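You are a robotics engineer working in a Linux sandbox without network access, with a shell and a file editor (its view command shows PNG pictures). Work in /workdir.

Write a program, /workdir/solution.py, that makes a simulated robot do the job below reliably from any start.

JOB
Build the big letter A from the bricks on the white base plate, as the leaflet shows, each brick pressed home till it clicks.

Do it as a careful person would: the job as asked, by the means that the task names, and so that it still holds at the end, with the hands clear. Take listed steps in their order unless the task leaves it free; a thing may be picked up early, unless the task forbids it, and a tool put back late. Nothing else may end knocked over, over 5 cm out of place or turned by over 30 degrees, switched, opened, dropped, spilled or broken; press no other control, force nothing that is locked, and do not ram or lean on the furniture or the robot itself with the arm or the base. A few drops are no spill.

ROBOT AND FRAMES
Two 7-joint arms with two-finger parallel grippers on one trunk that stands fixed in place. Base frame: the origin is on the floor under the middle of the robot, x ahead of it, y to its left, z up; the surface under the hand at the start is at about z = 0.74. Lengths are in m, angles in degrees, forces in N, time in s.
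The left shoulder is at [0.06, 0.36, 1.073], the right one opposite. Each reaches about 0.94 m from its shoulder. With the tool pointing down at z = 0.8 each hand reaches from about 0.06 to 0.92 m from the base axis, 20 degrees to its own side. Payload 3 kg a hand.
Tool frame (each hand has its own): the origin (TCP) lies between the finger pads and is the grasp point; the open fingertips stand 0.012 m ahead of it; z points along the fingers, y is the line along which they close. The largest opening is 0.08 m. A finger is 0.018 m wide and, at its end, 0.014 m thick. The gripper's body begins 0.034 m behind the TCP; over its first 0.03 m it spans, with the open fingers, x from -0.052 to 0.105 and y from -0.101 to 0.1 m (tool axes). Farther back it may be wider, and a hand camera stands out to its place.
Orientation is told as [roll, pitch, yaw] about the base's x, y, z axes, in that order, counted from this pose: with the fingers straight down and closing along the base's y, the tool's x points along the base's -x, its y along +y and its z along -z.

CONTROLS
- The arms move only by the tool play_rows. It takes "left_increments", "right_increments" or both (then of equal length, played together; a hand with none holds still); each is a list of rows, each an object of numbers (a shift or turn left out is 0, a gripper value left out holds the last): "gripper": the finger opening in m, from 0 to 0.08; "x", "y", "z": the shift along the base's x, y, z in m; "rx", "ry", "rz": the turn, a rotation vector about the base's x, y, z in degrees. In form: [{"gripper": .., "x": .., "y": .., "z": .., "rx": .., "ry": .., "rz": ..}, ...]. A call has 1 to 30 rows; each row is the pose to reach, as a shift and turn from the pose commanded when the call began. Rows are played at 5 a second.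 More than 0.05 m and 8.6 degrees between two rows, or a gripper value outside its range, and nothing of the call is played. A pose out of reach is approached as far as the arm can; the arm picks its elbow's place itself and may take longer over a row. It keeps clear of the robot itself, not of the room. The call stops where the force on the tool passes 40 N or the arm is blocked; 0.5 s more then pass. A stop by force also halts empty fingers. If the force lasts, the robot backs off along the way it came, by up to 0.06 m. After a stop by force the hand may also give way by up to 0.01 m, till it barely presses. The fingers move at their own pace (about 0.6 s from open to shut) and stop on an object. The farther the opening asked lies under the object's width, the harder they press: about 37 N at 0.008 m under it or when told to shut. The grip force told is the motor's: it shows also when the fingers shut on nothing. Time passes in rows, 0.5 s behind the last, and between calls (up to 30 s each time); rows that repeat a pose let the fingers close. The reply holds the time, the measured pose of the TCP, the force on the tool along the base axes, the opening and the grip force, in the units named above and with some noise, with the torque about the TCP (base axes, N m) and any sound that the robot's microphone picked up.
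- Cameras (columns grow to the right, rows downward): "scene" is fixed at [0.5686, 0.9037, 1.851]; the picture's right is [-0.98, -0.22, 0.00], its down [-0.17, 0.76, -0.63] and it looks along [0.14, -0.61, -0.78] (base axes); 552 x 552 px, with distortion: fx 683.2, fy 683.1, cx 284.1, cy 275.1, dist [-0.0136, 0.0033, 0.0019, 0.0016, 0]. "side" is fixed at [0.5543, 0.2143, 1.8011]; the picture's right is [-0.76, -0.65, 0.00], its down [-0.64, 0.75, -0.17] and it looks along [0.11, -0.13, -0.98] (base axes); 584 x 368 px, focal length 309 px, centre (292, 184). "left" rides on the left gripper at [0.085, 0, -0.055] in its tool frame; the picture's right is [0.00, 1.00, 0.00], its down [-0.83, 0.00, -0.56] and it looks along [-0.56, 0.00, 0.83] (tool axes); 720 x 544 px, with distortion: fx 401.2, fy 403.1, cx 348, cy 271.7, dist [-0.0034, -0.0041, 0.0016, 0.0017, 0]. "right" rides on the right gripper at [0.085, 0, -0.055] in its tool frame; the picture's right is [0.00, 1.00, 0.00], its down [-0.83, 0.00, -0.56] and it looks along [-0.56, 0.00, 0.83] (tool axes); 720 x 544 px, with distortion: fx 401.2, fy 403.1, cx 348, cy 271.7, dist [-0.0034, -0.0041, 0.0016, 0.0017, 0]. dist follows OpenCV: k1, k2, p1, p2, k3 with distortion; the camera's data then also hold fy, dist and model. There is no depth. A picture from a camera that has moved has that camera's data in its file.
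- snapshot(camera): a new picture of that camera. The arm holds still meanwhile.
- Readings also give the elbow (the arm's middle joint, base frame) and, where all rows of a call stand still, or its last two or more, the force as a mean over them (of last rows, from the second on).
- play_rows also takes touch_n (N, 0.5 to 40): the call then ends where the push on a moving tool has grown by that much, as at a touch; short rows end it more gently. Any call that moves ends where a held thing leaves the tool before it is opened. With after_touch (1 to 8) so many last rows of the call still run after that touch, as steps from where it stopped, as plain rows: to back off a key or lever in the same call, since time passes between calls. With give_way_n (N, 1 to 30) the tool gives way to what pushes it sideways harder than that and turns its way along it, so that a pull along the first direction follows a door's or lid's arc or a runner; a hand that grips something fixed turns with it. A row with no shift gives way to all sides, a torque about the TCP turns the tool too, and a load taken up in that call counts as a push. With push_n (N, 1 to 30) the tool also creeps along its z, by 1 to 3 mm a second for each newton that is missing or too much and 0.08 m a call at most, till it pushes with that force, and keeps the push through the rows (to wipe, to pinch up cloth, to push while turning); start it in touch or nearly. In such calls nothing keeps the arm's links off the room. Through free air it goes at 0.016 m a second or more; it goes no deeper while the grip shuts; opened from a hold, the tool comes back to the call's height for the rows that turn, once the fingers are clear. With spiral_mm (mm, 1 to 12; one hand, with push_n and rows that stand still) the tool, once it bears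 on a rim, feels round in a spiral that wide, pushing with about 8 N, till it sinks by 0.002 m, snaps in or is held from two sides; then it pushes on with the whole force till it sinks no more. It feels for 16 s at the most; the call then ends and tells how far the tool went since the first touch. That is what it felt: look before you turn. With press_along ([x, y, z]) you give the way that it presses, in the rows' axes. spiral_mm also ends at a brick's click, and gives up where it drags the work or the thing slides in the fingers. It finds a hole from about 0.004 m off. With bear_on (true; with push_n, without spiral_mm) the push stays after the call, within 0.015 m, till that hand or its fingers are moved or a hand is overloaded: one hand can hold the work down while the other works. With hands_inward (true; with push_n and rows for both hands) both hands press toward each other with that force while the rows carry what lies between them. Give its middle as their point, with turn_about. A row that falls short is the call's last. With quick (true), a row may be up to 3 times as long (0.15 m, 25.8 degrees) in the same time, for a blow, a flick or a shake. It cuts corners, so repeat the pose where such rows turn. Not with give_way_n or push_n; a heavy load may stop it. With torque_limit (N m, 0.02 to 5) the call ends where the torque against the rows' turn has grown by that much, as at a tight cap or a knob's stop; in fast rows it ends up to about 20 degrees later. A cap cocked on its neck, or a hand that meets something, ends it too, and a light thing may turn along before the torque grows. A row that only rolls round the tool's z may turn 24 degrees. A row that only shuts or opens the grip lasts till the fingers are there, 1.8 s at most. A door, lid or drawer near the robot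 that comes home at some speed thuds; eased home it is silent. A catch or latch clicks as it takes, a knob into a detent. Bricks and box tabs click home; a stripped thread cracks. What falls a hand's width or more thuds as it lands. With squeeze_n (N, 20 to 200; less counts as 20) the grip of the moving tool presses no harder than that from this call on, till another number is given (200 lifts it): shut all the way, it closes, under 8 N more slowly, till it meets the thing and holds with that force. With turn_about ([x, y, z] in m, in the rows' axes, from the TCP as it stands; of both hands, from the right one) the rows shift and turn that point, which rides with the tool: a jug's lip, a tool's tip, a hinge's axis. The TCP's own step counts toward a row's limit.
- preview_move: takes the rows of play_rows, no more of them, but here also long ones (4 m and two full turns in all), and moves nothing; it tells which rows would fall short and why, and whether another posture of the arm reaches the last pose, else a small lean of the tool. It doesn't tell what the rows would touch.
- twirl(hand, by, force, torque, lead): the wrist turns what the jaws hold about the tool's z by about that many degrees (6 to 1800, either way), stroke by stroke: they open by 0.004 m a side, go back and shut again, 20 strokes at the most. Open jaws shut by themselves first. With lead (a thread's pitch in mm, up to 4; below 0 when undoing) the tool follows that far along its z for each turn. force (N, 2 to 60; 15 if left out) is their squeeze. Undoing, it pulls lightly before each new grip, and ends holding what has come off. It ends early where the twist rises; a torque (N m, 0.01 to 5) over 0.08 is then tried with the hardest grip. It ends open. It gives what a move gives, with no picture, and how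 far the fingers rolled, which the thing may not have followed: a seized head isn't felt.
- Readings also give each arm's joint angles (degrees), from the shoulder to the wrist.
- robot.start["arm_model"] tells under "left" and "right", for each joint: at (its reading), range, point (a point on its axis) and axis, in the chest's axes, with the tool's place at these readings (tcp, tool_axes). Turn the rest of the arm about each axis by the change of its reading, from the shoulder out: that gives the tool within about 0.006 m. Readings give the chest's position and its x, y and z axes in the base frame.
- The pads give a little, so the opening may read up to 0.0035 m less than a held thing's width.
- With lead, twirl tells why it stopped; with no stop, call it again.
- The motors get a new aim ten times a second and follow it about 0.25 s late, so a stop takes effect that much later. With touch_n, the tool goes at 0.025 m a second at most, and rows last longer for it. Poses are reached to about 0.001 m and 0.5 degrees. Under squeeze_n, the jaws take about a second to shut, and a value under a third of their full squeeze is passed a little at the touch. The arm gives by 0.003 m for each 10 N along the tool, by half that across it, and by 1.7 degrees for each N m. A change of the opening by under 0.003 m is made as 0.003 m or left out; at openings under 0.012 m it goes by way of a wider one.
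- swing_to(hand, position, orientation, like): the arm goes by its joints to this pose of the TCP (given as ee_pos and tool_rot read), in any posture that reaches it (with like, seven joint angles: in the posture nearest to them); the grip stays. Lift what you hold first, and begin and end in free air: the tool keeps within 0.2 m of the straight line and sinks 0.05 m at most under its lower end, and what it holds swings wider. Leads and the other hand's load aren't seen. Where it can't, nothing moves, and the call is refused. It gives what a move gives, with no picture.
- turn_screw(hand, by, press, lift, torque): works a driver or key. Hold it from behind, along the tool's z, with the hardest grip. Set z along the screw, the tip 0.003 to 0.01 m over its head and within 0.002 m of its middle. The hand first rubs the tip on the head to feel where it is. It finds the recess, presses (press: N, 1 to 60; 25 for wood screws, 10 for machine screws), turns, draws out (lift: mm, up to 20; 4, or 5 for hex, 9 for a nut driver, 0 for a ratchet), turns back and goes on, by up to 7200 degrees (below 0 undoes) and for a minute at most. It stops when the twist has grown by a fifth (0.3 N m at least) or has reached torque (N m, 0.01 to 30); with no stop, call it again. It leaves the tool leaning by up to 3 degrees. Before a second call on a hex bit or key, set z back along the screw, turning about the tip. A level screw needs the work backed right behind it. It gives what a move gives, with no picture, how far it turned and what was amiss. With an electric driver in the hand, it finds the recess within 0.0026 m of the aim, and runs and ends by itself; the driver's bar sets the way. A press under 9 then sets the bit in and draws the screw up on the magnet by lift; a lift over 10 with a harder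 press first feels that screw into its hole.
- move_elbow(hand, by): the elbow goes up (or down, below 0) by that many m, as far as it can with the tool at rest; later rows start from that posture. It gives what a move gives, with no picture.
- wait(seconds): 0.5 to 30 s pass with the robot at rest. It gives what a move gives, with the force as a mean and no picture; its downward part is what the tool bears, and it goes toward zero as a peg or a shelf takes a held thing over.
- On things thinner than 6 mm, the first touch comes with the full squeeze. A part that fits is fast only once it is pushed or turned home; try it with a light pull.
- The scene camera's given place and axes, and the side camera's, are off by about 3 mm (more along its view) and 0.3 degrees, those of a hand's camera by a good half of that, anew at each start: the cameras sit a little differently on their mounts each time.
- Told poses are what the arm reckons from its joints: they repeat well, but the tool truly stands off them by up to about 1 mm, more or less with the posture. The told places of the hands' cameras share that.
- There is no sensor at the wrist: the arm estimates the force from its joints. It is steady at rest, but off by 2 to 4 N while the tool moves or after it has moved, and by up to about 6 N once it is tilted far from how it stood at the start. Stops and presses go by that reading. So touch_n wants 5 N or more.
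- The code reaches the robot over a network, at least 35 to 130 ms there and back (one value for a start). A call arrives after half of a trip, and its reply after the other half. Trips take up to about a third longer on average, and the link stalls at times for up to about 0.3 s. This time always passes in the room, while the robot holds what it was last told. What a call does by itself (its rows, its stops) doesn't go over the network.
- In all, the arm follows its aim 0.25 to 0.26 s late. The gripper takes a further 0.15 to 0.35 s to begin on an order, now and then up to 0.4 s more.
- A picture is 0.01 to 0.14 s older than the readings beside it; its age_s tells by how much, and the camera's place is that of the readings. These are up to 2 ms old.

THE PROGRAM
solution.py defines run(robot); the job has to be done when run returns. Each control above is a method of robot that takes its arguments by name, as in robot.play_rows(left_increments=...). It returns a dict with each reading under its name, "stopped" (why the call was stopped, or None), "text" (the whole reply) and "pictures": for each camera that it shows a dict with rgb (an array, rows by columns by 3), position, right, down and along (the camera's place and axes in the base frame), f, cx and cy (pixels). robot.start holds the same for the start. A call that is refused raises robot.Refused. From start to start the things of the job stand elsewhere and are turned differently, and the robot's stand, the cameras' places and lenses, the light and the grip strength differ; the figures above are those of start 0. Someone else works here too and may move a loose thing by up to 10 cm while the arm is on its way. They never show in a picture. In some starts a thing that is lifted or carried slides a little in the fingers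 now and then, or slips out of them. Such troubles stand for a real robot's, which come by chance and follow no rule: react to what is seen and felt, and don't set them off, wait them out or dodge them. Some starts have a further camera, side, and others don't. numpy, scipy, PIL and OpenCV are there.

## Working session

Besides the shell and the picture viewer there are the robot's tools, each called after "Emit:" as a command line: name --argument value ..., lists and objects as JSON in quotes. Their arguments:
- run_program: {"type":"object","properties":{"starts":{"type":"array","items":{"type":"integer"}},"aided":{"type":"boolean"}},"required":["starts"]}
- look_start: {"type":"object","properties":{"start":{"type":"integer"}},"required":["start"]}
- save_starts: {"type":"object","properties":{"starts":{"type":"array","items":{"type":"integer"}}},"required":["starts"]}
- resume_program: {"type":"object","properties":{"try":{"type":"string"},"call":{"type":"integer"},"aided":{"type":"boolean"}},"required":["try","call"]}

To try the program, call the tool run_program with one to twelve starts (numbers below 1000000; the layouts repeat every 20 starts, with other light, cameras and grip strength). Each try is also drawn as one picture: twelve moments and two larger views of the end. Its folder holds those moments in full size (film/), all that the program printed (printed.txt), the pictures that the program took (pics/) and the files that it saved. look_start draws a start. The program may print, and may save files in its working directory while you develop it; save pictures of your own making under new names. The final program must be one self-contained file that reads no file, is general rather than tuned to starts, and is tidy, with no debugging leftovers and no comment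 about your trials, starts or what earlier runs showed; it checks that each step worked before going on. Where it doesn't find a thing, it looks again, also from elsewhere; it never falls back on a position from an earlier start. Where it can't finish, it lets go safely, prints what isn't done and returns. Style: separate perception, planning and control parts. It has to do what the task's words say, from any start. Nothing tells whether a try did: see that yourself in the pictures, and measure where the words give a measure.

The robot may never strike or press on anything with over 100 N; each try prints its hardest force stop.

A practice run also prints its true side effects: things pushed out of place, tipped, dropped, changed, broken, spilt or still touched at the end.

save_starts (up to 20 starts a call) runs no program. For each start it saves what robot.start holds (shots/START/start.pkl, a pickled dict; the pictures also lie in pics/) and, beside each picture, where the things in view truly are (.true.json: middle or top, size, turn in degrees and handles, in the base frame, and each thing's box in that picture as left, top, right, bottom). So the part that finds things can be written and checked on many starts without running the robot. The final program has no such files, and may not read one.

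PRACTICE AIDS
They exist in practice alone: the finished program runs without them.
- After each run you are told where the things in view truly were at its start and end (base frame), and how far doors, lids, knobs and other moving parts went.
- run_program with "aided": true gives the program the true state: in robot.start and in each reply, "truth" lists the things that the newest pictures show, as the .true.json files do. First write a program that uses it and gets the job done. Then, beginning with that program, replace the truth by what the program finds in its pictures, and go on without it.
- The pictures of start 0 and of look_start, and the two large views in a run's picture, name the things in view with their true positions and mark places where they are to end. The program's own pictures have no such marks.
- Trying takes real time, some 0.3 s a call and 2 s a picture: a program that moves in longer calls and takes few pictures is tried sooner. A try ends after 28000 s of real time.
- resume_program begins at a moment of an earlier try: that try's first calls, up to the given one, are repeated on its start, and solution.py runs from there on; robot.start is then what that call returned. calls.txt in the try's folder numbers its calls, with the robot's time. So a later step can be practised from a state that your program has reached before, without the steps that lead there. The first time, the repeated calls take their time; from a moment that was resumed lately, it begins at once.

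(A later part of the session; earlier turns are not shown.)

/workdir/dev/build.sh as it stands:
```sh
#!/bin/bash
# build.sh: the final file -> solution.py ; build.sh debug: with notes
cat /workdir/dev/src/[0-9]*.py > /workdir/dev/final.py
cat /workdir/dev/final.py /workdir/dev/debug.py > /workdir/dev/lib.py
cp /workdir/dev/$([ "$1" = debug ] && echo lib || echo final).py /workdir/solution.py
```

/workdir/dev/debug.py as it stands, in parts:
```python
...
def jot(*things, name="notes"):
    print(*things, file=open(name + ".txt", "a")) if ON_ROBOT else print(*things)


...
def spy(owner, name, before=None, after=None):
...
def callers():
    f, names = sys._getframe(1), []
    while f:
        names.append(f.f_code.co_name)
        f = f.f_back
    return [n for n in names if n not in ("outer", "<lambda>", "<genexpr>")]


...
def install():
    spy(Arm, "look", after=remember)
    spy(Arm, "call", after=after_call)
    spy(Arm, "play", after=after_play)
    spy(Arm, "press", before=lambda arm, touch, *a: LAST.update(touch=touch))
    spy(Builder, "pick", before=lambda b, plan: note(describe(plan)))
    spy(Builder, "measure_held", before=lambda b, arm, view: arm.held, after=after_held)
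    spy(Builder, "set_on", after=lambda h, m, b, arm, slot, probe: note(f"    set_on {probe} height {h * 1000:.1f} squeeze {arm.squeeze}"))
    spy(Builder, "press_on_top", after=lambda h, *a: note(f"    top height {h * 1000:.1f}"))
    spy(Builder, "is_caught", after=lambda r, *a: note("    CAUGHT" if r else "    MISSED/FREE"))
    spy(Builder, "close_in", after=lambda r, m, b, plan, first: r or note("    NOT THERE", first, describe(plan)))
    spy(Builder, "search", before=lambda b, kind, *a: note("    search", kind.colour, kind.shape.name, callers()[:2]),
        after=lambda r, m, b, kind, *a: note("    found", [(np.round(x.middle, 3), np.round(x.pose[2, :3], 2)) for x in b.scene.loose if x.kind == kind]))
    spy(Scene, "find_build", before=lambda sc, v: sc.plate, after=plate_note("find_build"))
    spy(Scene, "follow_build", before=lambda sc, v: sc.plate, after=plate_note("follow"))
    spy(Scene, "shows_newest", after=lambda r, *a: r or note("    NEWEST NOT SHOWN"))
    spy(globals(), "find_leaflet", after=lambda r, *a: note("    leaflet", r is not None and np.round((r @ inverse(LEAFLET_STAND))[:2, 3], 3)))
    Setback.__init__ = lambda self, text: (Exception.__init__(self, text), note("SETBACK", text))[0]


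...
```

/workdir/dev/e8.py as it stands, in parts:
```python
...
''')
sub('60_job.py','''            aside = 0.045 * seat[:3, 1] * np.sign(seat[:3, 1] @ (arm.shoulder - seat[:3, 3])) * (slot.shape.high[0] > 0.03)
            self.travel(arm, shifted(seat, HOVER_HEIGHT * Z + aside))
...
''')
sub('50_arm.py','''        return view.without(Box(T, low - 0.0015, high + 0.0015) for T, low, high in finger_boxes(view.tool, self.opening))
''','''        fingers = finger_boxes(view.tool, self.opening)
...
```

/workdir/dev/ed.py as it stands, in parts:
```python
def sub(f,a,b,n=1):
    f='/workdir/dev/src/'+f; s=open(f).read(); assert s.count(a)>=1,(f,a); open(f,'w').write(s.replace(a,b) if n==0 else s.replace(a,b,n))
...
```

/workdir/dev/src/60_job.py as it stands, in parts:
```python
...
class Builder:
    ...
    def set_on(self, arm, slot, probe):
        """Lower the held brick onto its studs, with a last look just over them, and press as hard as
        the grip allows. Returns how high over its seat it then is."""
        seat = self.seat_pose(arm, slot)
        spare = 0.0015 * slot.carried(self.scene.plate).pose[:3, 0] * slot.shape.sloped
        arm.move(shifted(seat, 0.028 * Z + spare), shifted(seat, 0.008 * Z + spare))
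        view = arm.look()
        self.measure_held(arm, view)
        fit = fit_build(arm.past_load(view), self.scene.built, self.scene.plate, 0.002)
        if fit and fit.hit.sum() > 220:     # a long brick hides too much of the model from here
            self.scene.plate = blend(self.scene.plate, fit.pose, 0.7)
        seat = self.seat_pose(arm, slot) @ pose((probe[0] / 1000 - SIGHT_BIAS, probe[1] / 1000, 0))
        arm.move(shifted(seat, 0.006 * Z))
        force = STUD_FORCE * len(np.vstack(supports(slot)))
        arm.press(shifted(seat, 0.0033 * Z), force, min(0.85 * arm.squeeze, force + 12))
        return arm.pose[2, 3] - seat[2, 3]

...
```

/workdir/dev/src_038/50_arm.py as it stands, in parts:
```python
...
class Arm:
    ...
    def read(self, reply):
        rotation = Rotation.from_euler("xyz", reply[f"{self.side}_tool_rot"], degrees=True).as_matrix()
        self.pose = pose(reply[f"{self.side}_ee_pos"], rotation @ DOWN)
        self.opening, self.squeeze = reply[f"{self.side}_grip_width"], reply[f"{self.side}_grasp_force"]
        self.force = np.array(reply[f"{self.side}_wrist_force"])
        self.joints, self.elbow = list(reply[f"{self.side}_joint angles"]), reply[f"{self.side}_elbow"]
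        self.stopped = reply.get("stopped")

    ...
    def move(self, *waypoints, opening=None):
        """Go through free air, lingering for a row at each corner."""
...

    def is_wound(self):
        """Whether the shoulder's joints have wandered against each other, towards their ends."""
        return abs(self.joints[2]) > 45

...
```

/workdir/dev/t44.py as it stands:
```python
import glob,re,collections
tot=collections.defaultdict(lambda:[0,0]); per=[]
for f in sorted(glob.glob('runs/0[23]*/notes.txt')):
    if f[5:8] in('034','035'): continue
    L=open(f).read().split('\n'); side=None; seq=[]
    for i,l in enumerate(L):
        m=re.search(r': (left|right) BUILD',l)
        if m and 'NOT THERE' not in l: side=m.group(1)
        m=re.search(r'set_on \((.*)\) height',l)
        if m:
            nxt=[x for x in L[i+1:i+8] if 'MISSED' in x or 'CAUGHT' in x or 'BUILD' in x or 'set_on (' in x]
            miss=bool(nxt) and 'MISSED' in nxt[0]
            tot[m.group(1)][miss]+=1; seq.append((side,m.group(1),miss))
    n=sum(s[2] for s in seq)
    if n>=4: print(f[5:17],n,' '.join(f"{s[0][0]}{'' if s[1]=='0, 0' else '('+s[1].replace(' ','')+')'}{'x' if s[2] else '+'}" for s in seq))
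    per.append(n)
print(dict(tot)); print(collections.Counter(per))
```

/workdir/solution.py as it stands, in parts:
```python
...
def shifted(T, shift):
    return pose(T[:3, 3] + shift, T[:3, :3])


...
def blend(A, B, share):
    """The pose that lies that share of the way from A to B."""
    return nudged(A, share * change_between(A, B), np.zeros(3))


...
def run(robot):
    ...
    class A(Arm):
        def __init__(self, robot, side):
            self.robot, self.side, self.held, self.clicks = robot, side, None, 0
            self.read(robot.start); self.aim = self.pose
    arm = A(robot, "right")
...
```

```bash
cd /workdir; sed -i 's/self.read(robot.start); self.aim = self.pose/self.read(robot.start); self.aim = self.pose; self.shoulder = np.array([0.06, -0.36, 1.07]); self.middle_roll = 0; self.outward = -1/' solution.py; grep -n "def glide" -A22 dev/src/40_plan.py
```

```text
261:def glide(arm, start, goal, step=0.045):
262-    """Tool poses on the straight way from one to another, turning the way that the arm's last joint allows."""
263-    def yaw_of(T):
264-        easy = heading(T[:3, 3] - arm.shoulder) + arm.middle_roll
265-        return easy + wrap(heading(-straightened(T)[:, 0]) - easy)
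266-
267-    first, last = yaw_of(start), yaw_of(goal)
268-    lean = np.degrees(np.arccos(np.clip(start[:3, 2] @ goal[:3, 2], -1, 1)))
269-    count = 1 + int(max(distance(start, goal) / step, (start[2, 3] - goal[2, 3]) / MOST_DESCENT,
270-                        np.hypot(1.3 * lean, 1.2 * (last - first)) / 8.0))
271-    return [pose((1 - f) * start[:3, 3] + f * goal[:3, 3],
272-                 swing(-Z, unit((1 - f) * start[:3, 2] + f * goal[:3, 2])) @ turn(Z, first + f * (last - first)) @ DOWN)
273-            for f in np.arange(1, count + 1) / count]
274-
275-
276-def route(arm, start, goal, obstacles, held=None):
277-    """Waypoints from one tool pose to another: up, across with the hand and its load clear of all, and down."""
278-    points = np.vstack([hand(WIDE_OPEN).corners] + ([held.hull] if held else []))
279-    filled = np.vstack([TABLE_Z * Z] + [points_in(box, 0.035) for box in obstacles])
280-    tall, height = filled[filled[:, 2] > TABLE_Z + 0.03], 0.0
281-    for T in [start] + glide(arm, start, goal, 0.02):
282-        placed = apply(T, points)
283-        below = placed[:, 2] - T[2, 3]
```

Emit:
resume_program --try "039_start115" --call 27

```text
start 115: the program ran to its end; ended at 60 s after 27 calls; force stops 0; side effects: big a is still touched; picture: runs/041_start115/film.png
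truly, at the start (base frame, m): white base plate middle [0.569, -0.073, 0.745], turned 177.0 degrees; blue two-by-three brick middle [0.58, -0.332, 0.757], turned -70.0 degrees; blue two-by-three brick middle [0.485, -0.23, 0.757], turned -91.0 degrees; orange two-by-three brick middle [0.524, -0.407, 0.757], turned -175.0 degrees; orange two-by-three brick middle [0.44, 0.369, 0.757], turned -96.0 degrees; red two-by-three brick middle [0.474, -0.312, 0.757], turned -99.0 degrees; red two-by-three brick middle [0.568, -0.242, 0.757], turned -91.0 degrees; green two-by-three brick middle [0.518, 0.202, 0.757], turned -87.0 degrees; green two-by-three brick middle [0.437, 0.287, 0.757], turned -87.0 degrees; yellow two-by-ten brick middle [0.606, 0.312, 0.757], turned -93.0 degrees; blue two-by-three brick middle [0.521, 0.283, 0.757], turned -92.0 degrees; blue two-by-three brick middle [0.524, 0.365, 0.757], turned -90.0 degrees; orange two-by-three brick middle [0.63, -0.415, 0.757], turned -104.0 degrees; orange two-by-three brick middle [0.463, -0.393, 0.757], turned -97.0 degrees; pink two-by-six brick middle [0.647, -0.286, 0.757], turned -101.0 degrees; pink two-by-two sloped brick middle [0.434, 0.205, 0.757], turned -87.0 degrees
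truly, at the end (base frame, m): white base plate middle [0.569, -0.073, 0.745], turned 177.0 degrees; blue two-by-three brick middle [0.58, -0.332, 0.757], turned -70.0 degrees; blue two-by-three brick middle [0.641, -0.078, 0.799], turned 177.0 degrees; orange two-by-three brick middle [0.524, -0.407, 0.757], turned -175.0 degrees; orange two-by-three brick middle [0.44, 0.369, 0.757], turned -96.0 degrees; red two-by-three brick middle [0.474, -0.312, 0.757], turned -99.0 degrees; red two-by-three brick middle [0.568, -0.242, 0.757], turned -91.0 degrees; green two-by-three brick middle [0.437, 0.287, 0.757], turned -87.0 degrees; yellow two-by-ten brick middle [0.606, 0.312, 0.757], turned -93.0 degrees; blue two-by-three brick middle [0.521, 0.283, 0.757], turned -92.0 degrees; blue two-by-three brick middle [0.524, 0.365, 0.757], turned -90.0 degrees; orange two-by-three brick middle [0.63, -0.415, 0.757], turned -104.0 degrees; orange two-by-three brick middle [0.463, -0.393, 0.757], turned -97.0 degrees; pink two-by-six brick middle [0.647, -0.286, 0.757], turned -101.0 degrees; big letter leaflet middle [0.863, -0.045, 0.873], turned -90.0 degrees; right brick tray middle [0.557, -0.323, 0.747], turned -98.0 degrees
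still 1 [-0.1 -0.1 -0.2] [-0.1  0.   0.1] [-0.5 -1.2  0.3]
down32 4 [-0.4  0.2 -0.3] [-0.  -0.   0.1] [-0.8 -0.7  0.2]
still 1 [-0.4  0.2 -0.2] [-0.1  0.   0.1] [-0.8 -0.8  0.2]
still 1 [-0.4  0.2 -0.2] [-0.1  0.   0.1] [-0.7 -0.8  0.2]
down2 1 [-0.5  0.1 -0.7] [-0.1  0.   0.1] [-0.3 -0.2  0.8]
still 1 [-0.5  0.2 -0.5] [-0.1  0.   0.1] [-0.3 -0.2  0.6]
x+1 1 [-0.2 -0.5 -0.4] [-0.1  0.   0.1] [-0.6  0.2  0.5]
x+1 1 [ 0.  -0.2 -0.3] [-0.1  0.   0.1] [ 0.  -0.2  0.7]
x-1 1 [-0.1 -0.6 -0.5] [-0.1  0.   0.1] [ 0.1 -0.3  0.4]
x-1 1 [-0.5  0.2 -0.6] [-0.1  0.   0.1] [-0.1 -0.7  0.6]
y+1 1 [-0.1  0.5 -0.5] [-0.1  0.   0.1] [-0.2 -0.6  0.9]
y-1 1 [ 0.5 -0.4 -0.4] [-0.1  0.   0.1] [-0.2 -0.4  0.2]
up 1 [-0.3 -0.7  0.4] [-0.1  0.   0.1] [-0.6 -0.7  0.4]
still 1 [-0.3 -0.7  0.1] [-0.1  0.   0.1] [-0.6 -0.6  0.3]
down32 4 [-0.2 -0.3  0.3] [-0.  -0.   0.1] [-0.9 -0.9  0.6]
still 1 [-0.3 -0.3  0.3] [-0.1  0.   0.1] [-0.9 -0.9  0.6]
still 1 [-0.3 -0.3  0.3] [-0.1  0.   0.1] [-1.  -0.9  0.5]
down2 1 [-0.4 -0.1 -0.3] [-0.1  0.   0.1] [-1.  -0.5  0.6]
still 1 [-0.3 -0.1 -0.1] [-0.1  0.   0.1] [-0.9 -0.7  0.7]
x+1 1 [-0.3  0.2 -0.3] [-0.1  0.   0.1] [-0.8 -0.5  0.5]
x+1 1 [ 0.  -0.4 -0.5] [-0.1  0.   0.1] [-0.8 -0.5  0.1]
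x-1 1 [-0.3  0.3 -0.5] [-0.1  0.   0.1] [-0.6 -0.5  0.1]
x-1 1 [-0.5 -0.2 -0.1] [-0.1  0.   0.1] [-0.7 -0.9  0.4]
y+1 1 [ 0.2  0.3 -0.1] [-0.1  0.   0.1] [-0.2 -1.4  0.6]
y-1 1 [-0.2 -0.3 -0.3] [-0.1  0.   0.1] [-0.1 -0.9  0.7]
up 1 [-0.1 -0.1 -0.5] [-0.1  0.1  0.1] [0.8 0.1 0.2]
still 1 [ 0.   0.  -0.4] [-0.1  0.   0.1] [-0.1  0.1  0.8]
```

```bash
cd /workdir/dev; cat > /tmp/e.py <<'E'
import sys; sys.path.insert(0,'/workdir/dev')
from ed import *
sub('50_arm.py','''    def is_wound(self):''','''    def settle(self, goal):
        """Go to a pose near by more exactly than the joints' friction allows in a single move."""
        for _ in range(5):
            self.move(goal)
            if np.linalg.norm((self.pose - goal)[:2, 3]) < 0.00025:
                break
            self.aim = blend(self.aim, self.pose, 0.6)

    def is_wound(self):''')
sub('60_job.py','''        arm.move(shifted(seat, 0.006 * Z))
''','''        arm.settle(shifted(seat, 0.006 * Z))
''')
E
cat ed.py; python /tmp/e.py; cat >> /tmp/x <<'E'
E
python - <<'E'
s=open('/workdir/dev/debug.py').read()
s=s.replace('''    spy(Builder, "pick"''','''    spy(Arm, "move", after=lambda r, m, arm, *w, **k: callers()[1] == "settle" and jot("    settle", np.round((arm.pose - w[-1])[:3, 3] * 1000, 2)))
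    spy(Builder, "pick"''',1)
open('/workdir/dev/debug.py','w').write(s)
E
bash build.sh debug; grep -n "settle" ../solution.py
```

```text
def sub(f,a,b,n=1):
    f='/workdir/dev/src/'+f; s=open(f).read(); assert s.count(a)>=1,(f,a); open(f,'w').write(s.replace(a,b) if n==0 else s.replace(a,b,n))
def cut(f,a,b,new):
    f='/workdir/dev/src/'+f; s=open(f).read(); i=s.index(a); j=s.index(b,i) if b else len(s); open(f,'w').write(s[:i]+new+s[j:])
1302:    def settle(self, goal):
1639:        arm.settle(shifted(seat, 0.006 * Z))
1882:    spy(Arm, "move", after=lambda r, m, arm, *w, **k: callers()[1] == "settle" and jot("    settle", np.round((arm.pose - w[-1])[:3, 3] * 1000, 2)))
```

```bash
cd /workdir/dev; sed -i 's/callers()\[1\] == "settle"/callers()[0] == "settle"/' debug.py; bash build.sh debug
```

```text
(no output)
```

Emit:
run_program --starts '[115,136,92,124,125,126]'

```text
start 115: the program ran to its end; ended at 1097 s after 749 calls; force stops 0; side effects: none; picture: runs/042_start115/film.png
truly, at the start (base frame, m): white base plate middle [0.569, -0.073, 0.745], turned 177.0 degrees; blue two-by-three brick middle [0.58, -0.332, 0.757], turned -70.0 degrees; blue two-by-three brick middle [0.485, -0.23, 0.757], turned -91.0 degrees; orange two-by-three brick middle [0.524, -0.407, 0.757], turned -175.0 degrees; orange two-by-three brick middle [0.44, 0.369, 0.757], turned -96.0 degrees; red two-by-three brick middle [0.474, -0.312, 0.757], turned -99.0 degrees; red two-by-three brick middle [0.568, -0.242, 0.757], turned -91.0 degrees; green two-by-three brick middle [0.518, 0.202, 0.757], turned -87.0 degrees; green two-by-three brick middle [0.437, 0.287, 0.757], turned -87.0 degrees; yellow two-by-ten brick middle [0.606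, 0.312, 0.757], turned -93.0 degrees; blue two-by-three brick middle [0.521, 0.283, 0.757], turned -92.0 degrees; blue two-by-three brick middle [0.524, 0.365, 0.757], turned -90.0 degrees; orange two-by-three brick middle [0.63, -0.415, 0.757], turned -104.0 degrees; orange two-by-three brick middle [0.463, -0.393, 0.757], turned -97.0 degrees; pink two-by-six brick middle [0.647, -0.286, 0.757], turned -101.0 degrees; pink two-by-two sloped brick middle [0.434, 0.205, 0.757], turned -87.0 degrees
truly, at the end (base frame, m): white base plate middle [0.568, -0.072, 0.745], turned 177.0 degrees; blue two-by-three brick middle [0.496, -0.069, 0.758], turned -3.0 degrees; blue two-by-three brick middle [0.64, -0.076, 0.758], turned 177.0 degrees; orange two-by-three brick middle [0.64, -0.076, 0.777], turned 177.0 degrees; orange two-by-three brick middle [0.528, -0.07, 0.873], turned 177.0 degrees; red two-by-three brick middle [0.512, -0.07, 0.796], turned 177.0 degrees; red two-by-three brick middle [0.624, -0.075, 0.796], turned 177.0 degrees; green two-by-three brick middle [0.512, -0.069, 0.816], turned -3.0 degrees; green two-by-three brick middle [0.624, -0.075, 0.816], turned -3.0 degrees; yellow two-by-ten brick middle [0.568, -0.072, 0.835], turned 177.0 degrees; blue two-by-three brick middle [0.608, -0.074, 0.854], turned -3.0 degrees; blue two-by-three brick middle [0.528, -0.07, 0.854], turned -3.0 degrees; orange two-by-three brick middle [0.496, -0.069, 0.777], turned 177.0 degrees; orange two-by-three brick middle [0.608, -0.074, 0.873], turned 177.0 degrees; pink two-by-six brick middle [0.568, -0.072, 0.893], turned 177.0 degrees; pink two-by-two sloped brick middle [0.536, 0.131, 0.756], turned 6.0 degrees
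Setback: the pink sloped 2x2 brick slipped out of the fingers.
Setback: no way was found to take a pink sloped 2x2 brick.
Setback: no way was found to take a pink sloped 2x2 brick.
Setback: no way was found to take a pink sloped 2x2 brick.
Setback: no way was found to take a pink sloped 2x2 brick.
Setback: no way was found to take a pink sloped 2x2 brick.
Setback: no way was found to take a pink sloped 2x2 brick.
Setback: no way was found to take a pink sloped 2x2 brick.
Setback: no way was found to take a pink sloped 2x2 brick.
Setback: no way was found to take a pink sloped 2x2 brick.
Setback: the left arm was held up: stopped in row 5 (left hand): the held thing left the tool; the commanded pose is now the measured one.
Setback: the pink sloped 2x2 brick slipped out of the fingers.
Setback: no way was found to take a pink sloped 2x2 brick.
Setback: no way was found to take a pink sloped 2x2 brick.
Setback: no way was found to take a pink sloped 2x2 brick.
Setback: no way was found to take a pink sloped 2x2 brick.
Setback: no way was found to take a pink sloped 2x2 brick.
Setback: no way was found to take a pink sloped 2x2 brick.
Setback: no way was found to take a pink sloped 2x2 brick.
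Setback: no way was found to take a pink sloped 2x2 brick.
Setback: no way was found to take a pink sloped 2x2 brick.
Setback: no way was found to take a pink sloped 2x2 brick.
Setback: no way was found to take a pink sloped 2x2 brick.
Giving up: no way was found to take a pink sloped 2x2 brick.
Not built in: pink sloped 2x2 brick.

start 136: the program ran to its end; ended at 649 s after 521 calls; force stops 0; side effects: none; picture: runs/042_start136/film.png
truly, at the start (base frame, m): white base plate middle [0.707, -0.098, 0.745], turned 145.0 degrees; blue two-by-three brick middle [0.609, -0.366, 0.757], turned 95.0 degrees; blue two-by-three brick middle [0.537, -0.305, 0.757], turned -77.0 degrees; orange two-by-three brick middle [0.65, -0.441, 0.757], turned 48.0 degrees; orange two-by-three brick middle [0.6, 0.324, 0.757], turned -115.0 degrees; red two-by-three brick middle [0.546, -0.386, 0.757], turned -84.0 degrees; red two-by-three brick middle [0.62, -0.295, 0.757], turned -77.0 degrees; green two-by-three brick middle [0.62, 0.141, 0.757], turned -105.0 degrees; green two-by-three brick middle [0.57, 0.248, 0.757], turned -106.0 degrees; yellow two-by-ten brick middle [0.739, 0.218, 0.757], turned -111.0 degrees; blue two-by-three brick middle [0.649, 0.218, 0.757], turned -111.0 degrees; blue two-by-three brick middle [0.678, 0.294, 0.757], turned -108.0 degrees; orange two-by-three brick middle [0.722, -0.449, 0.757], turned -90.0 degrees; orange two-by-three brick middle [0.555, -0.468, 0.757], turned -83.0 degrees; pink two-by-six brick middle [0.707, -0.32, 0.757], turned -87.0 degrees; pink two-by-two sloped brick middle [0.541, 0.171, 0.757], turned -106.0 degrees
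truly, at the end (base frame, m): white base plate middle [0.712, -0.102, 0.745], turned 145.0 degrees; blue two-by-three brick middle [0.77, -0.144, 0.758], turned 145.0 degrees; blue two-by-three brick middle [0.744, -0.125, 0.854], turned -35.0 degrees; orange two-by-three brick middle [0.744, -0.125, 0.873], turned -35.0 degrees; orange two-by-three brick middle [0.679, -0.079, 0.873], turned -35.0 degrees; red two-by-three brick middle [0.757, -0.134, 0.797], turned -36.0 degrees; red two-by-three brick middle [0.666, -0.069, 0.796], turned -35.0 degrees; green two-by-three brick middle [0.757, -0.135, 0.816], turned -35.0 degrees; green two-by-three brick middle [0.666, -0.07, 0.816], turned -35.0 degrees; yellow two-by-ten brick middle [0.712, -0.102, 0.835], turned -35.0 degrees; blue two-by-three brick middle [0.679, -0.079, 0.854], turned -35.0 degrees; blue two-by-three brick middle [0.653, -0.06, 0.758], turned -35.0 degrees; orange two-by-three brick middle [0.653, -0.06, 0.777], turned -35.0 degrees; orange two-by-three brick middle [0.77, -0.144, 0.777], turned -36.0 degrees; pink two-by-six brick middle [0.712, -0.102, 0.893], turned -35.0 degrees; pink two-by-two sloped brick middle [0.699, -0.093, 0.912], turned 145.0 degrees
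The letter A is built.

start 92: the program ran to its end; ended at 582 s after 514 calls; force stops 0; side effects: none; picture: runs/042_start92/film.png
truly, at the start (base frame, m): white base plate middle [0.57, 0.054, 0.745], turned -83.0 degrees; blue two-by-three brick middle [0.504, -0.269, 0.757], turned -28.0 degrees; blue two-by-three brick middle [0.434, -0.189, 0.757], turned -77.0 degrees; orange two-by-three brick middle [0.549, -0.359, 0.757], turned -45.0 degrees; orange two-by-three brick middle [0.465, 0.429, 0.757], turned -101.0 degrees; red two-by-three brick middle [0.442, -0.27, 0.757], turned -85.0 degrees; red two-by-three brick middle [0.517, -0.18, 0.757], turned -77.0 degrees; green two-by-three brick middle [0.528, 0.256, 0.757], turned -91.0 degrees; green two-by-three brick middle [0.455, 0.348, 0.757], turned -92.0 degrees; yellow two-by-ten brick middle [0.625, 0.359, 0.757], turned -97.0 degrees; blue two-by-three brick middle [0.511, 0.345, 0.757], turned -179.0 degrees; blue two-by-three brick middle [0.548, 0.419, 0.757], turned -95.0 degrees; orange two-by-three brick middle [0.618, -0.334, 0.757], turned -90.0 degrees; orange two-by-three brick middle [0.451, -0.352, 0.757], turned -83.0 degrees; pink two-by-six brick middle [0.604, -0.204, 0.757], turned -87.0 degrees; pink two-by-two sloped brick middle [0.445, 0.266, 0.757], turned -92.0 degrees
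truly, at the end (base frame, m): white base plate middle [0.572, 0.049, 0.745], turned -83.0 degrees; blue two-by-three brick middle [0.567, 0.089, 0.854], turned 97.0 degrees; blue two-by-three brick middle [0.577, 0.01, 0.854], turned -83.0 degrees; orange two-by-three brick middle [0.577, 0.01, 0.873], turned -83.0 degrees; orange two-by-three brick middle [0.563, 0.121, 0.777], turned -83.0 degrees; red two-by-three brick middle [0.579, -0.006, 0.796], turned -83.0 degrees; red two-by-three brick middle [0.565, 0.105, 0.796], turned -83.0 degrees; green two-by-three brick middle [0.579, -0.006, 0.816], turned -83.0 degrees; green two-by-three brick middle [0.565, 0.105, 0.816], turned -83.0 degrees; yellow two-by-ten brick middle [0.572, 0.049, 0.835], turned -83.0 degrees; blue two-by-three brick middle [0.581, -0.022, 0.758], turned 97.0 degrees; blue two-by-three brick middle [0.563, 0.121, 0.758], turned -83.0 degrees; orange two-by-three brick middle [0.567, 0.089, 0.873], turned -83.0 degrees; orange two-by-three brick middle [0.581, -0.022, 0.777], turned -83.0 degrees; pink two-by-six brick middle [0.572, 0.049, 0.893], turned -83.0 degrees; pink two-by-two sloped brick middle [0.57, 0.065, 0.912], turned 97.0 degrees
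The letter A is built.

start 124: the program ran to its end; ended at 543 s after 479 calls; force stops 0; side effects: none; picture: runs/042_start124/film.png
truly, at the start (base frame, m): white base plate middle [0.595, 0.006, 0.745], turned -150.0 degrees; blue two-by-three brick middle [0.541, -0.326, 0.757], turned 16.0 degrees; blue two-by-three brick middle [0.477, -0.25, 0.757], turned -78.0 degrees; orange two-by-three brick middle [0.576, -0.424, 0.757], turned 98.0 degrees; orange two-by-three brick middle [0.481, 0.357, 0.757], turned -82.0 degrees; red two-by-three brick middle [0.485, -0.332, 0.757], turned -86.0 degrees; red two-by-three brick middle [0.561, -0.243, 0.757], turned -78.0 degrees; green two-by-three brick middle [0.598, 0.214, 0.757], turned -72.0 degrees; green two-by-three brick middle [0.498, 0.277, 0.757], turned -73.0 degrees; yellow two-by-ten brick middle [0.656, 0.343, 0.757], turned -78.0 degrees; blue two-by-three brick middle [0.581, 0.295, 0.757], turned -78.0 degrees; blue two-by-three brick middle [0.564, 0.375, 0.757], turned -76.0 degrees; orange two-by-three brick middle [0.659, -0.399, 0.757], turned -91.0 degrees; orange two-by-three brick middle [0.492, -0.414, 0.757], turned -84.0 degrees; pink two-by-six brick middle [0.648, -0.269, 0.757], turned -88.0 degrees; pink two-by-two sloped brick middle [0.515, 0.197, 0.757], turned -73.0 degrees
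truly, at the end (base frame, m): white base plate middle [0.593, 0.002, 0.745], turned -149.0 degrees; blue two-by-three brick middle [0.655, 0.038, 0.758], turned 31.0 degrees; blue two-by-three brick middle [0.531, -0.035, 0.758], turned -149.0 degrees; orange two-by-three brick middle [0.628, 0.022, 0.873], turned 30.0 degrees; orange two-by-three brick middle [0.559, -0.019, 0.873], turned -149.0 degrees; red two-by-three brick middle [0.642, 0.03, 0.796], turned -149.0 degrees; red two-by-three brick middle [0.545, -0.027, 0.796], turned -149.0 degrees; green two-by-three brick middle [0.642, 0.03, 0.816], turned -149.0 degrees; green two-by-three brick middle [0.545, -0.027, 0.816], turned -149.0 degrees; yellow two-by-ten brick middle [0.593, 0.002, 0.835], turned -149.0 degrees; blue two-by-three brick middle [0.559, -0.019, 0.854], turned -149.0 degrees; blue two-by-three brick middle [0.628, 0.022, 0.854], turned -150.0 degrees; orange two-by-three brick middle [0.531, -0.035, 0.777], turned -149.0 degrees; orange two-by-three brick middle [0.655, 0.038, 0.777], turned -149.0 degrees; pink two-by-six brick middle [0.594, 0.001, 0.893], turned -149.0 degrees; pink two-by-two sloped brick middle [0.58, -0.007, 0.912], turned -149.0 degrees
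The letter A is built.

start 125: the program ran to its end; ended at 589 s after 507 calls; force stops 1, the hardest at 40 N; side effects: none; picture: runs/042_start125/film.png
truly, at the start (base frame, m): white base plate middle [0.489, -0.069, 0.745], turned -149.0 degrees; blue two-by-three brick middle [0.435, -0.34, 0.757], turned 170.0 degrees; blue two-by-three brick middle [0.383, -0.244, 0.757], turned -84.0 degrees; orange two-by-three brick middle [0.463, -0.41, 0.757], turned -89.0 degrees; orange two-by-three brick middle [0.398, 0.317, 0.757], turned -78.0 degrees; red two-by-three brick middle [0.381, -0.326, 0.757], turned -92.0 degrees; red two-by-three brick middle [0.466, -0.246, 0.757], turned -85.0 degrees; green two-by-three brick middle [0.524, 0.182, 0.757], turned -68.0 degrees; green two-by-three brick middle [0.42, 0.238, 0.757], turned -69.0 degrees; yellow two-by-ten brick middle [0.573, 0.315, 0.757], turned -74.0 degrees; blue two-by-three brick middle [0.501, 0.261, 0.757], turned -74.0 degrees; blue two-by-three brick middle [0.478, 0.34, 0.757], turned -71.0 degrees; orange two-by-three brick middle [0.547, -0.412, 0.757], turned -97.0 degrees; orange two-by-three brick middle [0.379, -0.408, 0.757], turned -91.0 degrees; pink two-by-six brick middle [0.55, -0.282, 0.757], turned -95.0 degrees; pink two-by-two sloped brick middle [0.443, 0.159, 0.757], turned -69.0 degrees
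truly, at the end (base frame, m): white base plate middle [0.489, -0.066, 0.745], turned -150.0 degrees; blue two-by-three brick middle [0.427, -0.103, 0.758], turned -150.0 degrees; blue two-by-three brick middle [0.551, -0.03, 0.758], turned -150.0 degrees; orange two-by-three brick middle [0.551, -0.03, 0.777], turned -150.0 degrees; orange two-by-three brick middle [0.524, -0.046, 0.873], turned -150.0 degrees; red two-by-three brick middle [0.537, -0.038, 0.797], turned -150.0 degrees; red two-by-three brick middle [0.441, -0.095, 0.796], turned -150.0 degrees; green two-by-three brick middle [0.537, -0.038, 0.816], turned -150.0 degrees; green two-by-three brick middle [0.441, -0.095, 0.816], turned -150.0 degrees; yellow two-by-ten brick middle [0.489, -0.066, 0.835], turned -150.0 degrees; blue two-by-three brick middle [0.455, -0.087, 0.854], turned -150.0 degrees; blue two-by-three brick middle [0.524, -0.046, 0.854], turned -150.0 degrees; orange two-by-three brick middle [0.427, -0.103, 0.777], turned -150.0 degrees; orange two-by-three brick middle [0.455, -0.087, 0.873], turned -150.0 degrees; pink two-by-six brick middle [0.489, -0.067, 0.893], turned -150.0 degrees; pink two-by-two sloped brick middle [0.503, -0.059, 0.912], turned 30.0 degrees
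Setback: the yellow 2x10 brick slipped out of the fingers.
The letter A is built.

start 126: the program ran to its end; ended at 697 s after 601 calls; force stops 0; side effects: none; picture: runs/042_start126/film.png
truly, at the start (base frame, m): white base plate middle [0.64, 0.041, 0.745], turned 162.0 degrees; blue two-by-three brick middle [0.647, -0.278, 0.757], turned -100.0 degrees; blue two-by-three brick middle [0.568, -0.191, 0.757], turned -87.0 degrees; orange two-by-three brick middle [0.665, -0.349, 0.757], turned 12.0 degrees; orange two-by-three brick middle [0.571, 0.393, 0.757], turned -93.0 degrees; red two-by-three brick middle [0.563, -0.273, 0.757], turned -94.0 degrees; red two-by-three brick middle [0.652, -0.197, 0.757], turned -87.0 degrees; green two-by-three brick middle [0.656, 0.23, 0.757], turned -84.0 degrees; green two-by-three brick middle [0.572, 0.311, 0.757], turned -85.0 degrees; yellow two-by-ten brick middle [0.739, 0.345, 0.757], turned -90.0 degrees; blue two-by-three brick middle [0.683, 0.323, 0.757], turned 18.0 degrees; blue two-by-three brick middle [0.655, 0.394, 0.757], turned -87.0 degrees; orange two-by-three brick middle [0.725, -0.366, 0.757], turned -100.0 degrees; orange two-by-three brick middle [0.558, -0.355, 0.757], turned -93.0 degrees; pink two-by-six brick middle [0.733, -0.236, 0.757], turned -97.0 degrees; pink two-by-two sloped brick middle [0.572, 0.229, 0.757], turned -84.0 degrees
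truly, at the end (base frame, m): white base plate middle [0.642, 0.039, 0.745], turned 163.0 degrees; blue two-by-three brick middle [0.573, 0.06, 0.758], turned -17.0 degrees; blue two-by-three brick middle [0.711, 0.018, 0.758], turned -17.0 degrees; orange two-by-three brick middle [0.573, 0.06, 0.777], turned -17.0 degrees; orange two-by-three brick middle [0.68, 0.028, 0.873], turned -17.0 degrees; red two-by-three brick middle [0.589, 0.056, 0.796], turned -17.0 degrees; red two-by-three brick middle [0.696, 0.023, 0.797], turned -17.0 degrees; green two-by-three brick middle [0.589, 0.056, 0.816], turned -17.0 degrees; green two-by-three brick middle [0.696, 0.023, 0.816], turned -17.0 degrees; yellow two-by-ten brick middle [0.642, 0.039, 0.835], turned -17.0 degrees; blue two-by-three brick middle [0.68, 0.028, 0.854], turned -17.0 degrees; blue two-by-three brick middle [0.604, 0.051, 0.854], turned -17.0 degrees; orange two-by-three brick middle [0.604, 0.051, 0.873], turned -17.0 degrees; orange two-by-three brick middle [0.711, 0.018, 0.777], turned -17.0 degrees; pink two-by-six brick middle [0.642, 0.04, 0.893], turned -17.0 degrees; pink two-by-two sloped brick middle [0.658, 0.035, 0.912], turned -17.0 degrees
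The letter A is built.
```

```bash
cd /workdir; python dev/t44.py | tail -3; for s in 115 136 92 124 125 126; do echo $s $(grep -c MISSED runs/042_start$s/notes.txt) settle $(grep -c settle runs/042_start$s/notes.txt) seton $(grep -c "set_on (" runs/042_start$s/notes.txt); done; awk '/pink sloped/{f=1} f' runs/042_start115/notes.txt | grep -v "^    set_on\|^    press_on\|settle\|find_build\|follow" | cut -c1-210 | head -120
```

```text
039_start136 4 r+ rx r+ r+ r+ r+ rx rx r(-0.4,0)+ r+ lx l+ l+ l+ l+ r+ l+ r+ r+ r+
{'0, 0': [357, 41], '-0.4, 0': [7, 4], '0.4, 0': [1, 3], '0, -0.4': [3, 0]}
Counter({0: 53, 1: 7, 3: 4, 2: 2, 4: 2, 17: 1})
115 10 settle 87 seton 25
136 2 settle 74 seton 18
92 3 settle 60 seton 19
124 1 settle 57 seton 17
125 0 settle 53 seton 16
126 9 settle 88 seton 25
[566] pink sloped 2x2 brick: left BUILD cost 0.5 open 0.056 hold [-2.  0. 18.] from [0.434 0.206 0.763] tilt 0 to [ 0.581 -0.072  0.918] tilt 0
[571]     heard thud in ['play', 'move', 'travel']
[571]     STOP ['play', 'move', 'travel'] stopped in row 16 (left hand): the held thing left the tool; the commanded pose is now the measured 
[571] SETBACK the pink sloped 2x2 brick slipped out of the fingers
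[571]     search pink sloped 2x2 ['recover', 'persist']
[573]     swung from [26.2, -16.9, -58.3, 131.3, -16.6, 59.1, 12.8]
[576]     view right [ 0.49 -0.02  1.04] for ['survey', 'search', 'recover'] missing ['pinksloped 2x2']
[576]     found [(array([0.6  , 0.183, 0.754]), array([ 0.01, -0.  ,  1.  ])), (array([ 0.575, -0.009,  0.76 ]), array([ 0.14,  0.98, -0.15]))]
[576]     search pink sloped 2x2 ['search_anew', 'approach']
[580]     view left [0.51 0.03 1.04] for ['survey', 'search', 'search_anew'] missing ['pinksloped 2x2']
[580]     found [(array([0.6  , 0.181, 0.753]), array([ 0.  , -0.01,  1.  ])), (array([ 0.575, -0.011,  0.76 ]), array([ 0.14,  0.98, -0.14]))]
[580] SETBACK no way was found to take a pink sloped 2x2 brick
[580]     search pink sloped 2x2 ['search_anew', 'approach']
[584]     view right [ 0.48 -0.03  1.04] for ['survey', 'search', 'search_anew'] missing ['pinksloped 2x2']
[584]     found [(array([0.6  , 0.182, 0.754]), array([ 0.02, -0.  ,  1.  ])), (array([ 0.577, -0.01 ,  0.757]), array([-0.96,  0.15, -0.24]))]
[584] SETBACK no way was found to take a pink sloped 2x2 brick
[584]     search pink sloped 2x2 ['search_anew', 'approach']
[587]     view right [ 0.54 -0.05  1.04] for ['survey', 'search', 'search_anew'] missing ['pinksloped 2x2']
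[587]     found [(array([0.6  , 0.183, 0.753]), array([0.01, 0.  , 1.  ])), (array([ 0.575, -0.01 ,  0.76 ]), array([ 0.15,  0.98, -0.15]))]
[587] SETBACK no way was found to take a pink sloped 2x2 brick
[587]     search pink sloped 2x2 ['search_anew', 'approach']
[591]     view left [0.55 0.02 1.04] for ['survey', 'search', 'search_anew'] missing ['pinksloped 2x2']
[591]     found [(array([0.6  , 0.181, 0.753]), array([ 0.01, -0.01,  1.  ])), (array([ 0.576, -0.012,  0.76 ]), array([ 0.19,  0.95, -0.25]))]
[591] SETBACK no way was found to take a pink sloped 2x2 brick
[591]     search pink sloped 2x2 ['search_anew', 'approach']
[594]     view left [0.49 0.01 1.04] for ['survey', 'search', 'search_anew'] missing ['pinksloped 2x2']
[594]     found [(array([0.6  , 0.181, 0.753]), array([ 0.01, -0.01,  1.  ])), (array([ 0.575, -0.011,  0.76 ]), array([ 0.14,  0.98, -0.15]))]
[594] SETBACK no way was found to take a pink sloped 2x2 brick
[594]     search pink sloped 2x2 ['search_anew', 'approach']
[598]     view right [ 0.49 -0.05  1.04] for ['survey', 'search', 'search_anew'] missing ['pinksloped 2x2']
[598]     found [(array([0.6  , 0.183, 0.754]), array([ 0.01, -0.01,  1.  ])), (array([ 0.575, -0.009,  0.76 ]), array([ 0.14,  0.98, -0.15]))]
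[598] SETBACK no way was found to take a pink sloped 2x2 brick
[598]     search pink sloped 2x2 ['search_anew', 'approach']
[601]     view right [ 0.55 -0.02  1.04] for ['survey', 'search', 'search_anew'] missing ['pinksloped 2x2']
[601]     found [(array([0.6  , 0.183, 0.754]), array([ 0.01, -0.  ,  1.  ])), (array([ 0.575, -0.009,  0.758]), array([ 0.14,  0.98, -0.13]))]
[601] SETBACK no way was found to take a pink sloped 2x2 brick
[601]     search pink sloped 2x2 ['search_anew', 'approach']
[605]     view left [0.52 0.03 1.04] for ['survey', 'search', 'search_anew'] missing ['pinksloped 2x2']
[605]     found [(array([0.6  , 0.182, 0.753]), array([ 0.  , -0.01,  1.  ])), (array([ 0.572, -0.011,  0.766]), array([ 0.25,  0.94, -0.25]))]
[605] SETBACK no way was found to take a pink sloped 2x2 brick
[605]     search pink sloped 2x2 ['search_anew', 'approach']
[609]     view right [ 0.47 -0.01  1.04] for ['survey', 'search', 'search_anew'] missing ['pinksloped 2x2']
[609]     found [(array([0.6  , 0.183, 0.754]), array([ 0.02, -0.  ,  1.  ])), (array([ 0.575, -0.009,  0.761]), array([ 0.15,  0.98, -0.15]))]
[609] SETBACK no way was found to take a pink sloped 2x2 brick
[618] pink sloped 2x2 brick: left LAY cost 12.1 open 0.047 hold [-8.  5. 12.] from [ 0.581 -0.002  0.763] tilt 54 to [0.562 0.063 0.761] tilt 45 up [0. 1. 0.]
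[636] pink sloped 2x2 brick: left BUILD cost 0.5 open 0.056 hold [-2.  0. 18.] from [0.601 0.184 0.763] tilt 0 to [ 0.553 -0.071  0.918] tilt 0
[651]     heard click in ['play', 'press', 'set_on']
[652]     set_on (0, 0) height 0.7 squeeze 31.8
[663] pink sloped 2x2 brick: left LAY cost 2.3 open 0.056 hold [0. 0. 4.] from [0.57  0.07  0.755] tilt 0 to [0.564 0.064 0.756] tilt 0 up [0. 1. 0.]
[680] pink sloped 2x2 brick: left LAY cost 2.4 open 0.056 hold [0. 0. 4.] from [0.564 0.065 0.755] tilt 1 to [0.564 0.064 0.756] tilt 0 up [0. 1. 0.]
[684]     STOP ['play', 'move', 'travel'] stopped in row 5 (left hand): the held thing left the tool; the commanded pose is now the measured o
[684] SETBACK the left arm was held up: stopped in row 5 (left hand): the held thing left the tool; the commanded pose is now the measured one
[687] SETBACK the pink sloped 2x2 brick slipped out of the fingers
[689] SETBACK the pink sloped 2x2 brick slipped out of the fingers
[689]     search pink sloped 2x2 ['recover', 'persist']
[692]     view left [0.44 0.27 1.04] for ['survey', 'search', 'recover'] missing ['pinksloped 2x2']
[692]     found [(array([0.531, 0.132, 0.759]), array([ 1.  , -0.04,  0.02]))]
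[692]     search pink sloped 2x2 ['search_anew', 'approach']
[695]     view left [0.48 0.09 1.04] for ['survey', 'search', 'search_anew'] missing ['pinksloped 2x2']
[698]     view left [0.56 0.17 1.04] for ['survey', 'search', 'search_anew'] missing ['pinksloped 2x2']
[698]     found [(array([0.533, 0.131, 0.759]), array([ 1.  , -0.05, -0.  ]))]
[698] SETBACK no way was found to take a pink sloped 2x2 brick
[698]     search pink sloped 2x2 ['search_anew', 'approach']
[701]     view left [0.51 0.14 1.04] for ['survey', 'search', 'search_anew'] missing ['pinksloped 2x2']
[701]     found [(array([0.532, 0.13 , 0.758]), array([1.  , 0.01, 0.01]))]
[701] SETBACK no way was found to take a pink sloped 2x2 brick
[701]     search pink sloped 2x2 ['search_anew', 'approach']
[704]     view left [0.45 0.16 1.04] for ['survey', 'search', 'search_anew'] missing ['pinksloped 2x2']
[704]     found [(array([0.531, 0.133, 0.761]), array([-0.05,  1.  ,  0.04]))]
[704] SETBACK no way was found to take a pink sloped 2x2 brick
[708]     search pink sloped 2x2 ['search_anew', 'approach']
[711]     view left [0.44 0.1  1.04] for ['survey', 'search', 'search_anew'] missing ['pinksloped 2x2']
[711]     found [(array([0.532, 0.129, 0.757]), array([ 1.  , -0.  ,  0.02]))]
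[711] SETBACK no way was found to take a pink sloped 2x2 brick
[711]     search pink sloped 2x2 ['search_anew', 'approach']
[714]     view left [0.5  0.1  1.04] for ['survey', 'search', 'search_anew'] missing ['pinksloped 2x2']
[717]     view left [0.58 0.18 1.04] for ['survey', 'search', 'search_anew'] missing ['pinksloped 2x2']
[717]     found [(array([0.533, 0.131, 0.759]), array([ 1.  , -0.03,  0.01]))]
[717] SETBACK no way was found to take a pink sloped 2x2 brick
[717]     search pink sloped 2x2 ['search_anew', 'approach']
[720]     view left [0.49 0.17 1.04] for ['survey', 'search', 'search_anew'] missing ['pinksloped 2x2']
[723]     view left [0.57 0.25 1.04] for ['survey', 'search', 'search_anew'] missing ['pinksloped 2x2']
[723]     found [(array([0.532, 0.13 , 0.759]), array([ 1.  ,  0.01, -0.02]))]
[723] SETBACK no way was found to take a pink sloped 2x2 brick
[723]     search pink sloped 2x2 ['search_anew', 'approach']
[726]     view left [0.43 0.14 1.04] for ['survey', 'search', 'search_anew'] missing ['pinksloped 2x2']
[726]     found [(array([0.526, 0.133, 0.757]), array([-0.98,  0.01, -0.22]))]
[726] SETBACK no way was found to take a pink sloped 2x2 brick
[730]     search pink sloped 2x2 ['search_anew', 'approach']
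[733]     view left [0.47 0.09 1.04] for ['survey', 'search', 'search_anew'] missing ['pinksloped 2x2']
[733]     found [(array([0.532, 0.13 , 0.757]), array([1.  , 0.  , 0.01]))]
[733] SETBACK no way was found to take a pink sloped 2x2 brick
[733]     search pink sloped 2x2 ['search_anew', 'approach']
[736]     view left [0.51 0.13 1.04] for ['survey', 'search', 'search_anew'] missing ['pinksloped 2x2']
[736]     found [(array([0.53 , 0.13 , 0.761]), array([ 0.98,  0.04, -0.2 ]))]
[736] SETBACK no way was found to take a pink sloped 2x2 brick
[736]     search pink sloped 2x2 ['search_anew', 'approach']
[739]     view left [0.46 0.17 1.04] for ['survey', 'search', 'search_anew'] missing ['pinksloped 2x2']
[742]     view left [0.54 0.25 1.04] for ['survey', 'search', 'search_anew'] missing ['pinksloped 2x2']
[742]     found [(array([0.532, 0.13 , 0.758]), array([ 1.,  0., -0.]))]
[742] SETBACK no way was found to take a pink sloped 2x2 brick
[742]     search pink sloped 2x2 ['search_anew', 'approach']
[745]     view left [0.44 0.12 1.04] for ['survey', 'search', 'search_anew'] missing ['pinksloped 2x2']
[745]     found [(array([0.532, 0.13 , 0.756]), array([ 1.  , -0.01,  0.02]))]
[745] SETBACK no way was found to take a pink sloped 2x2 brick
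```

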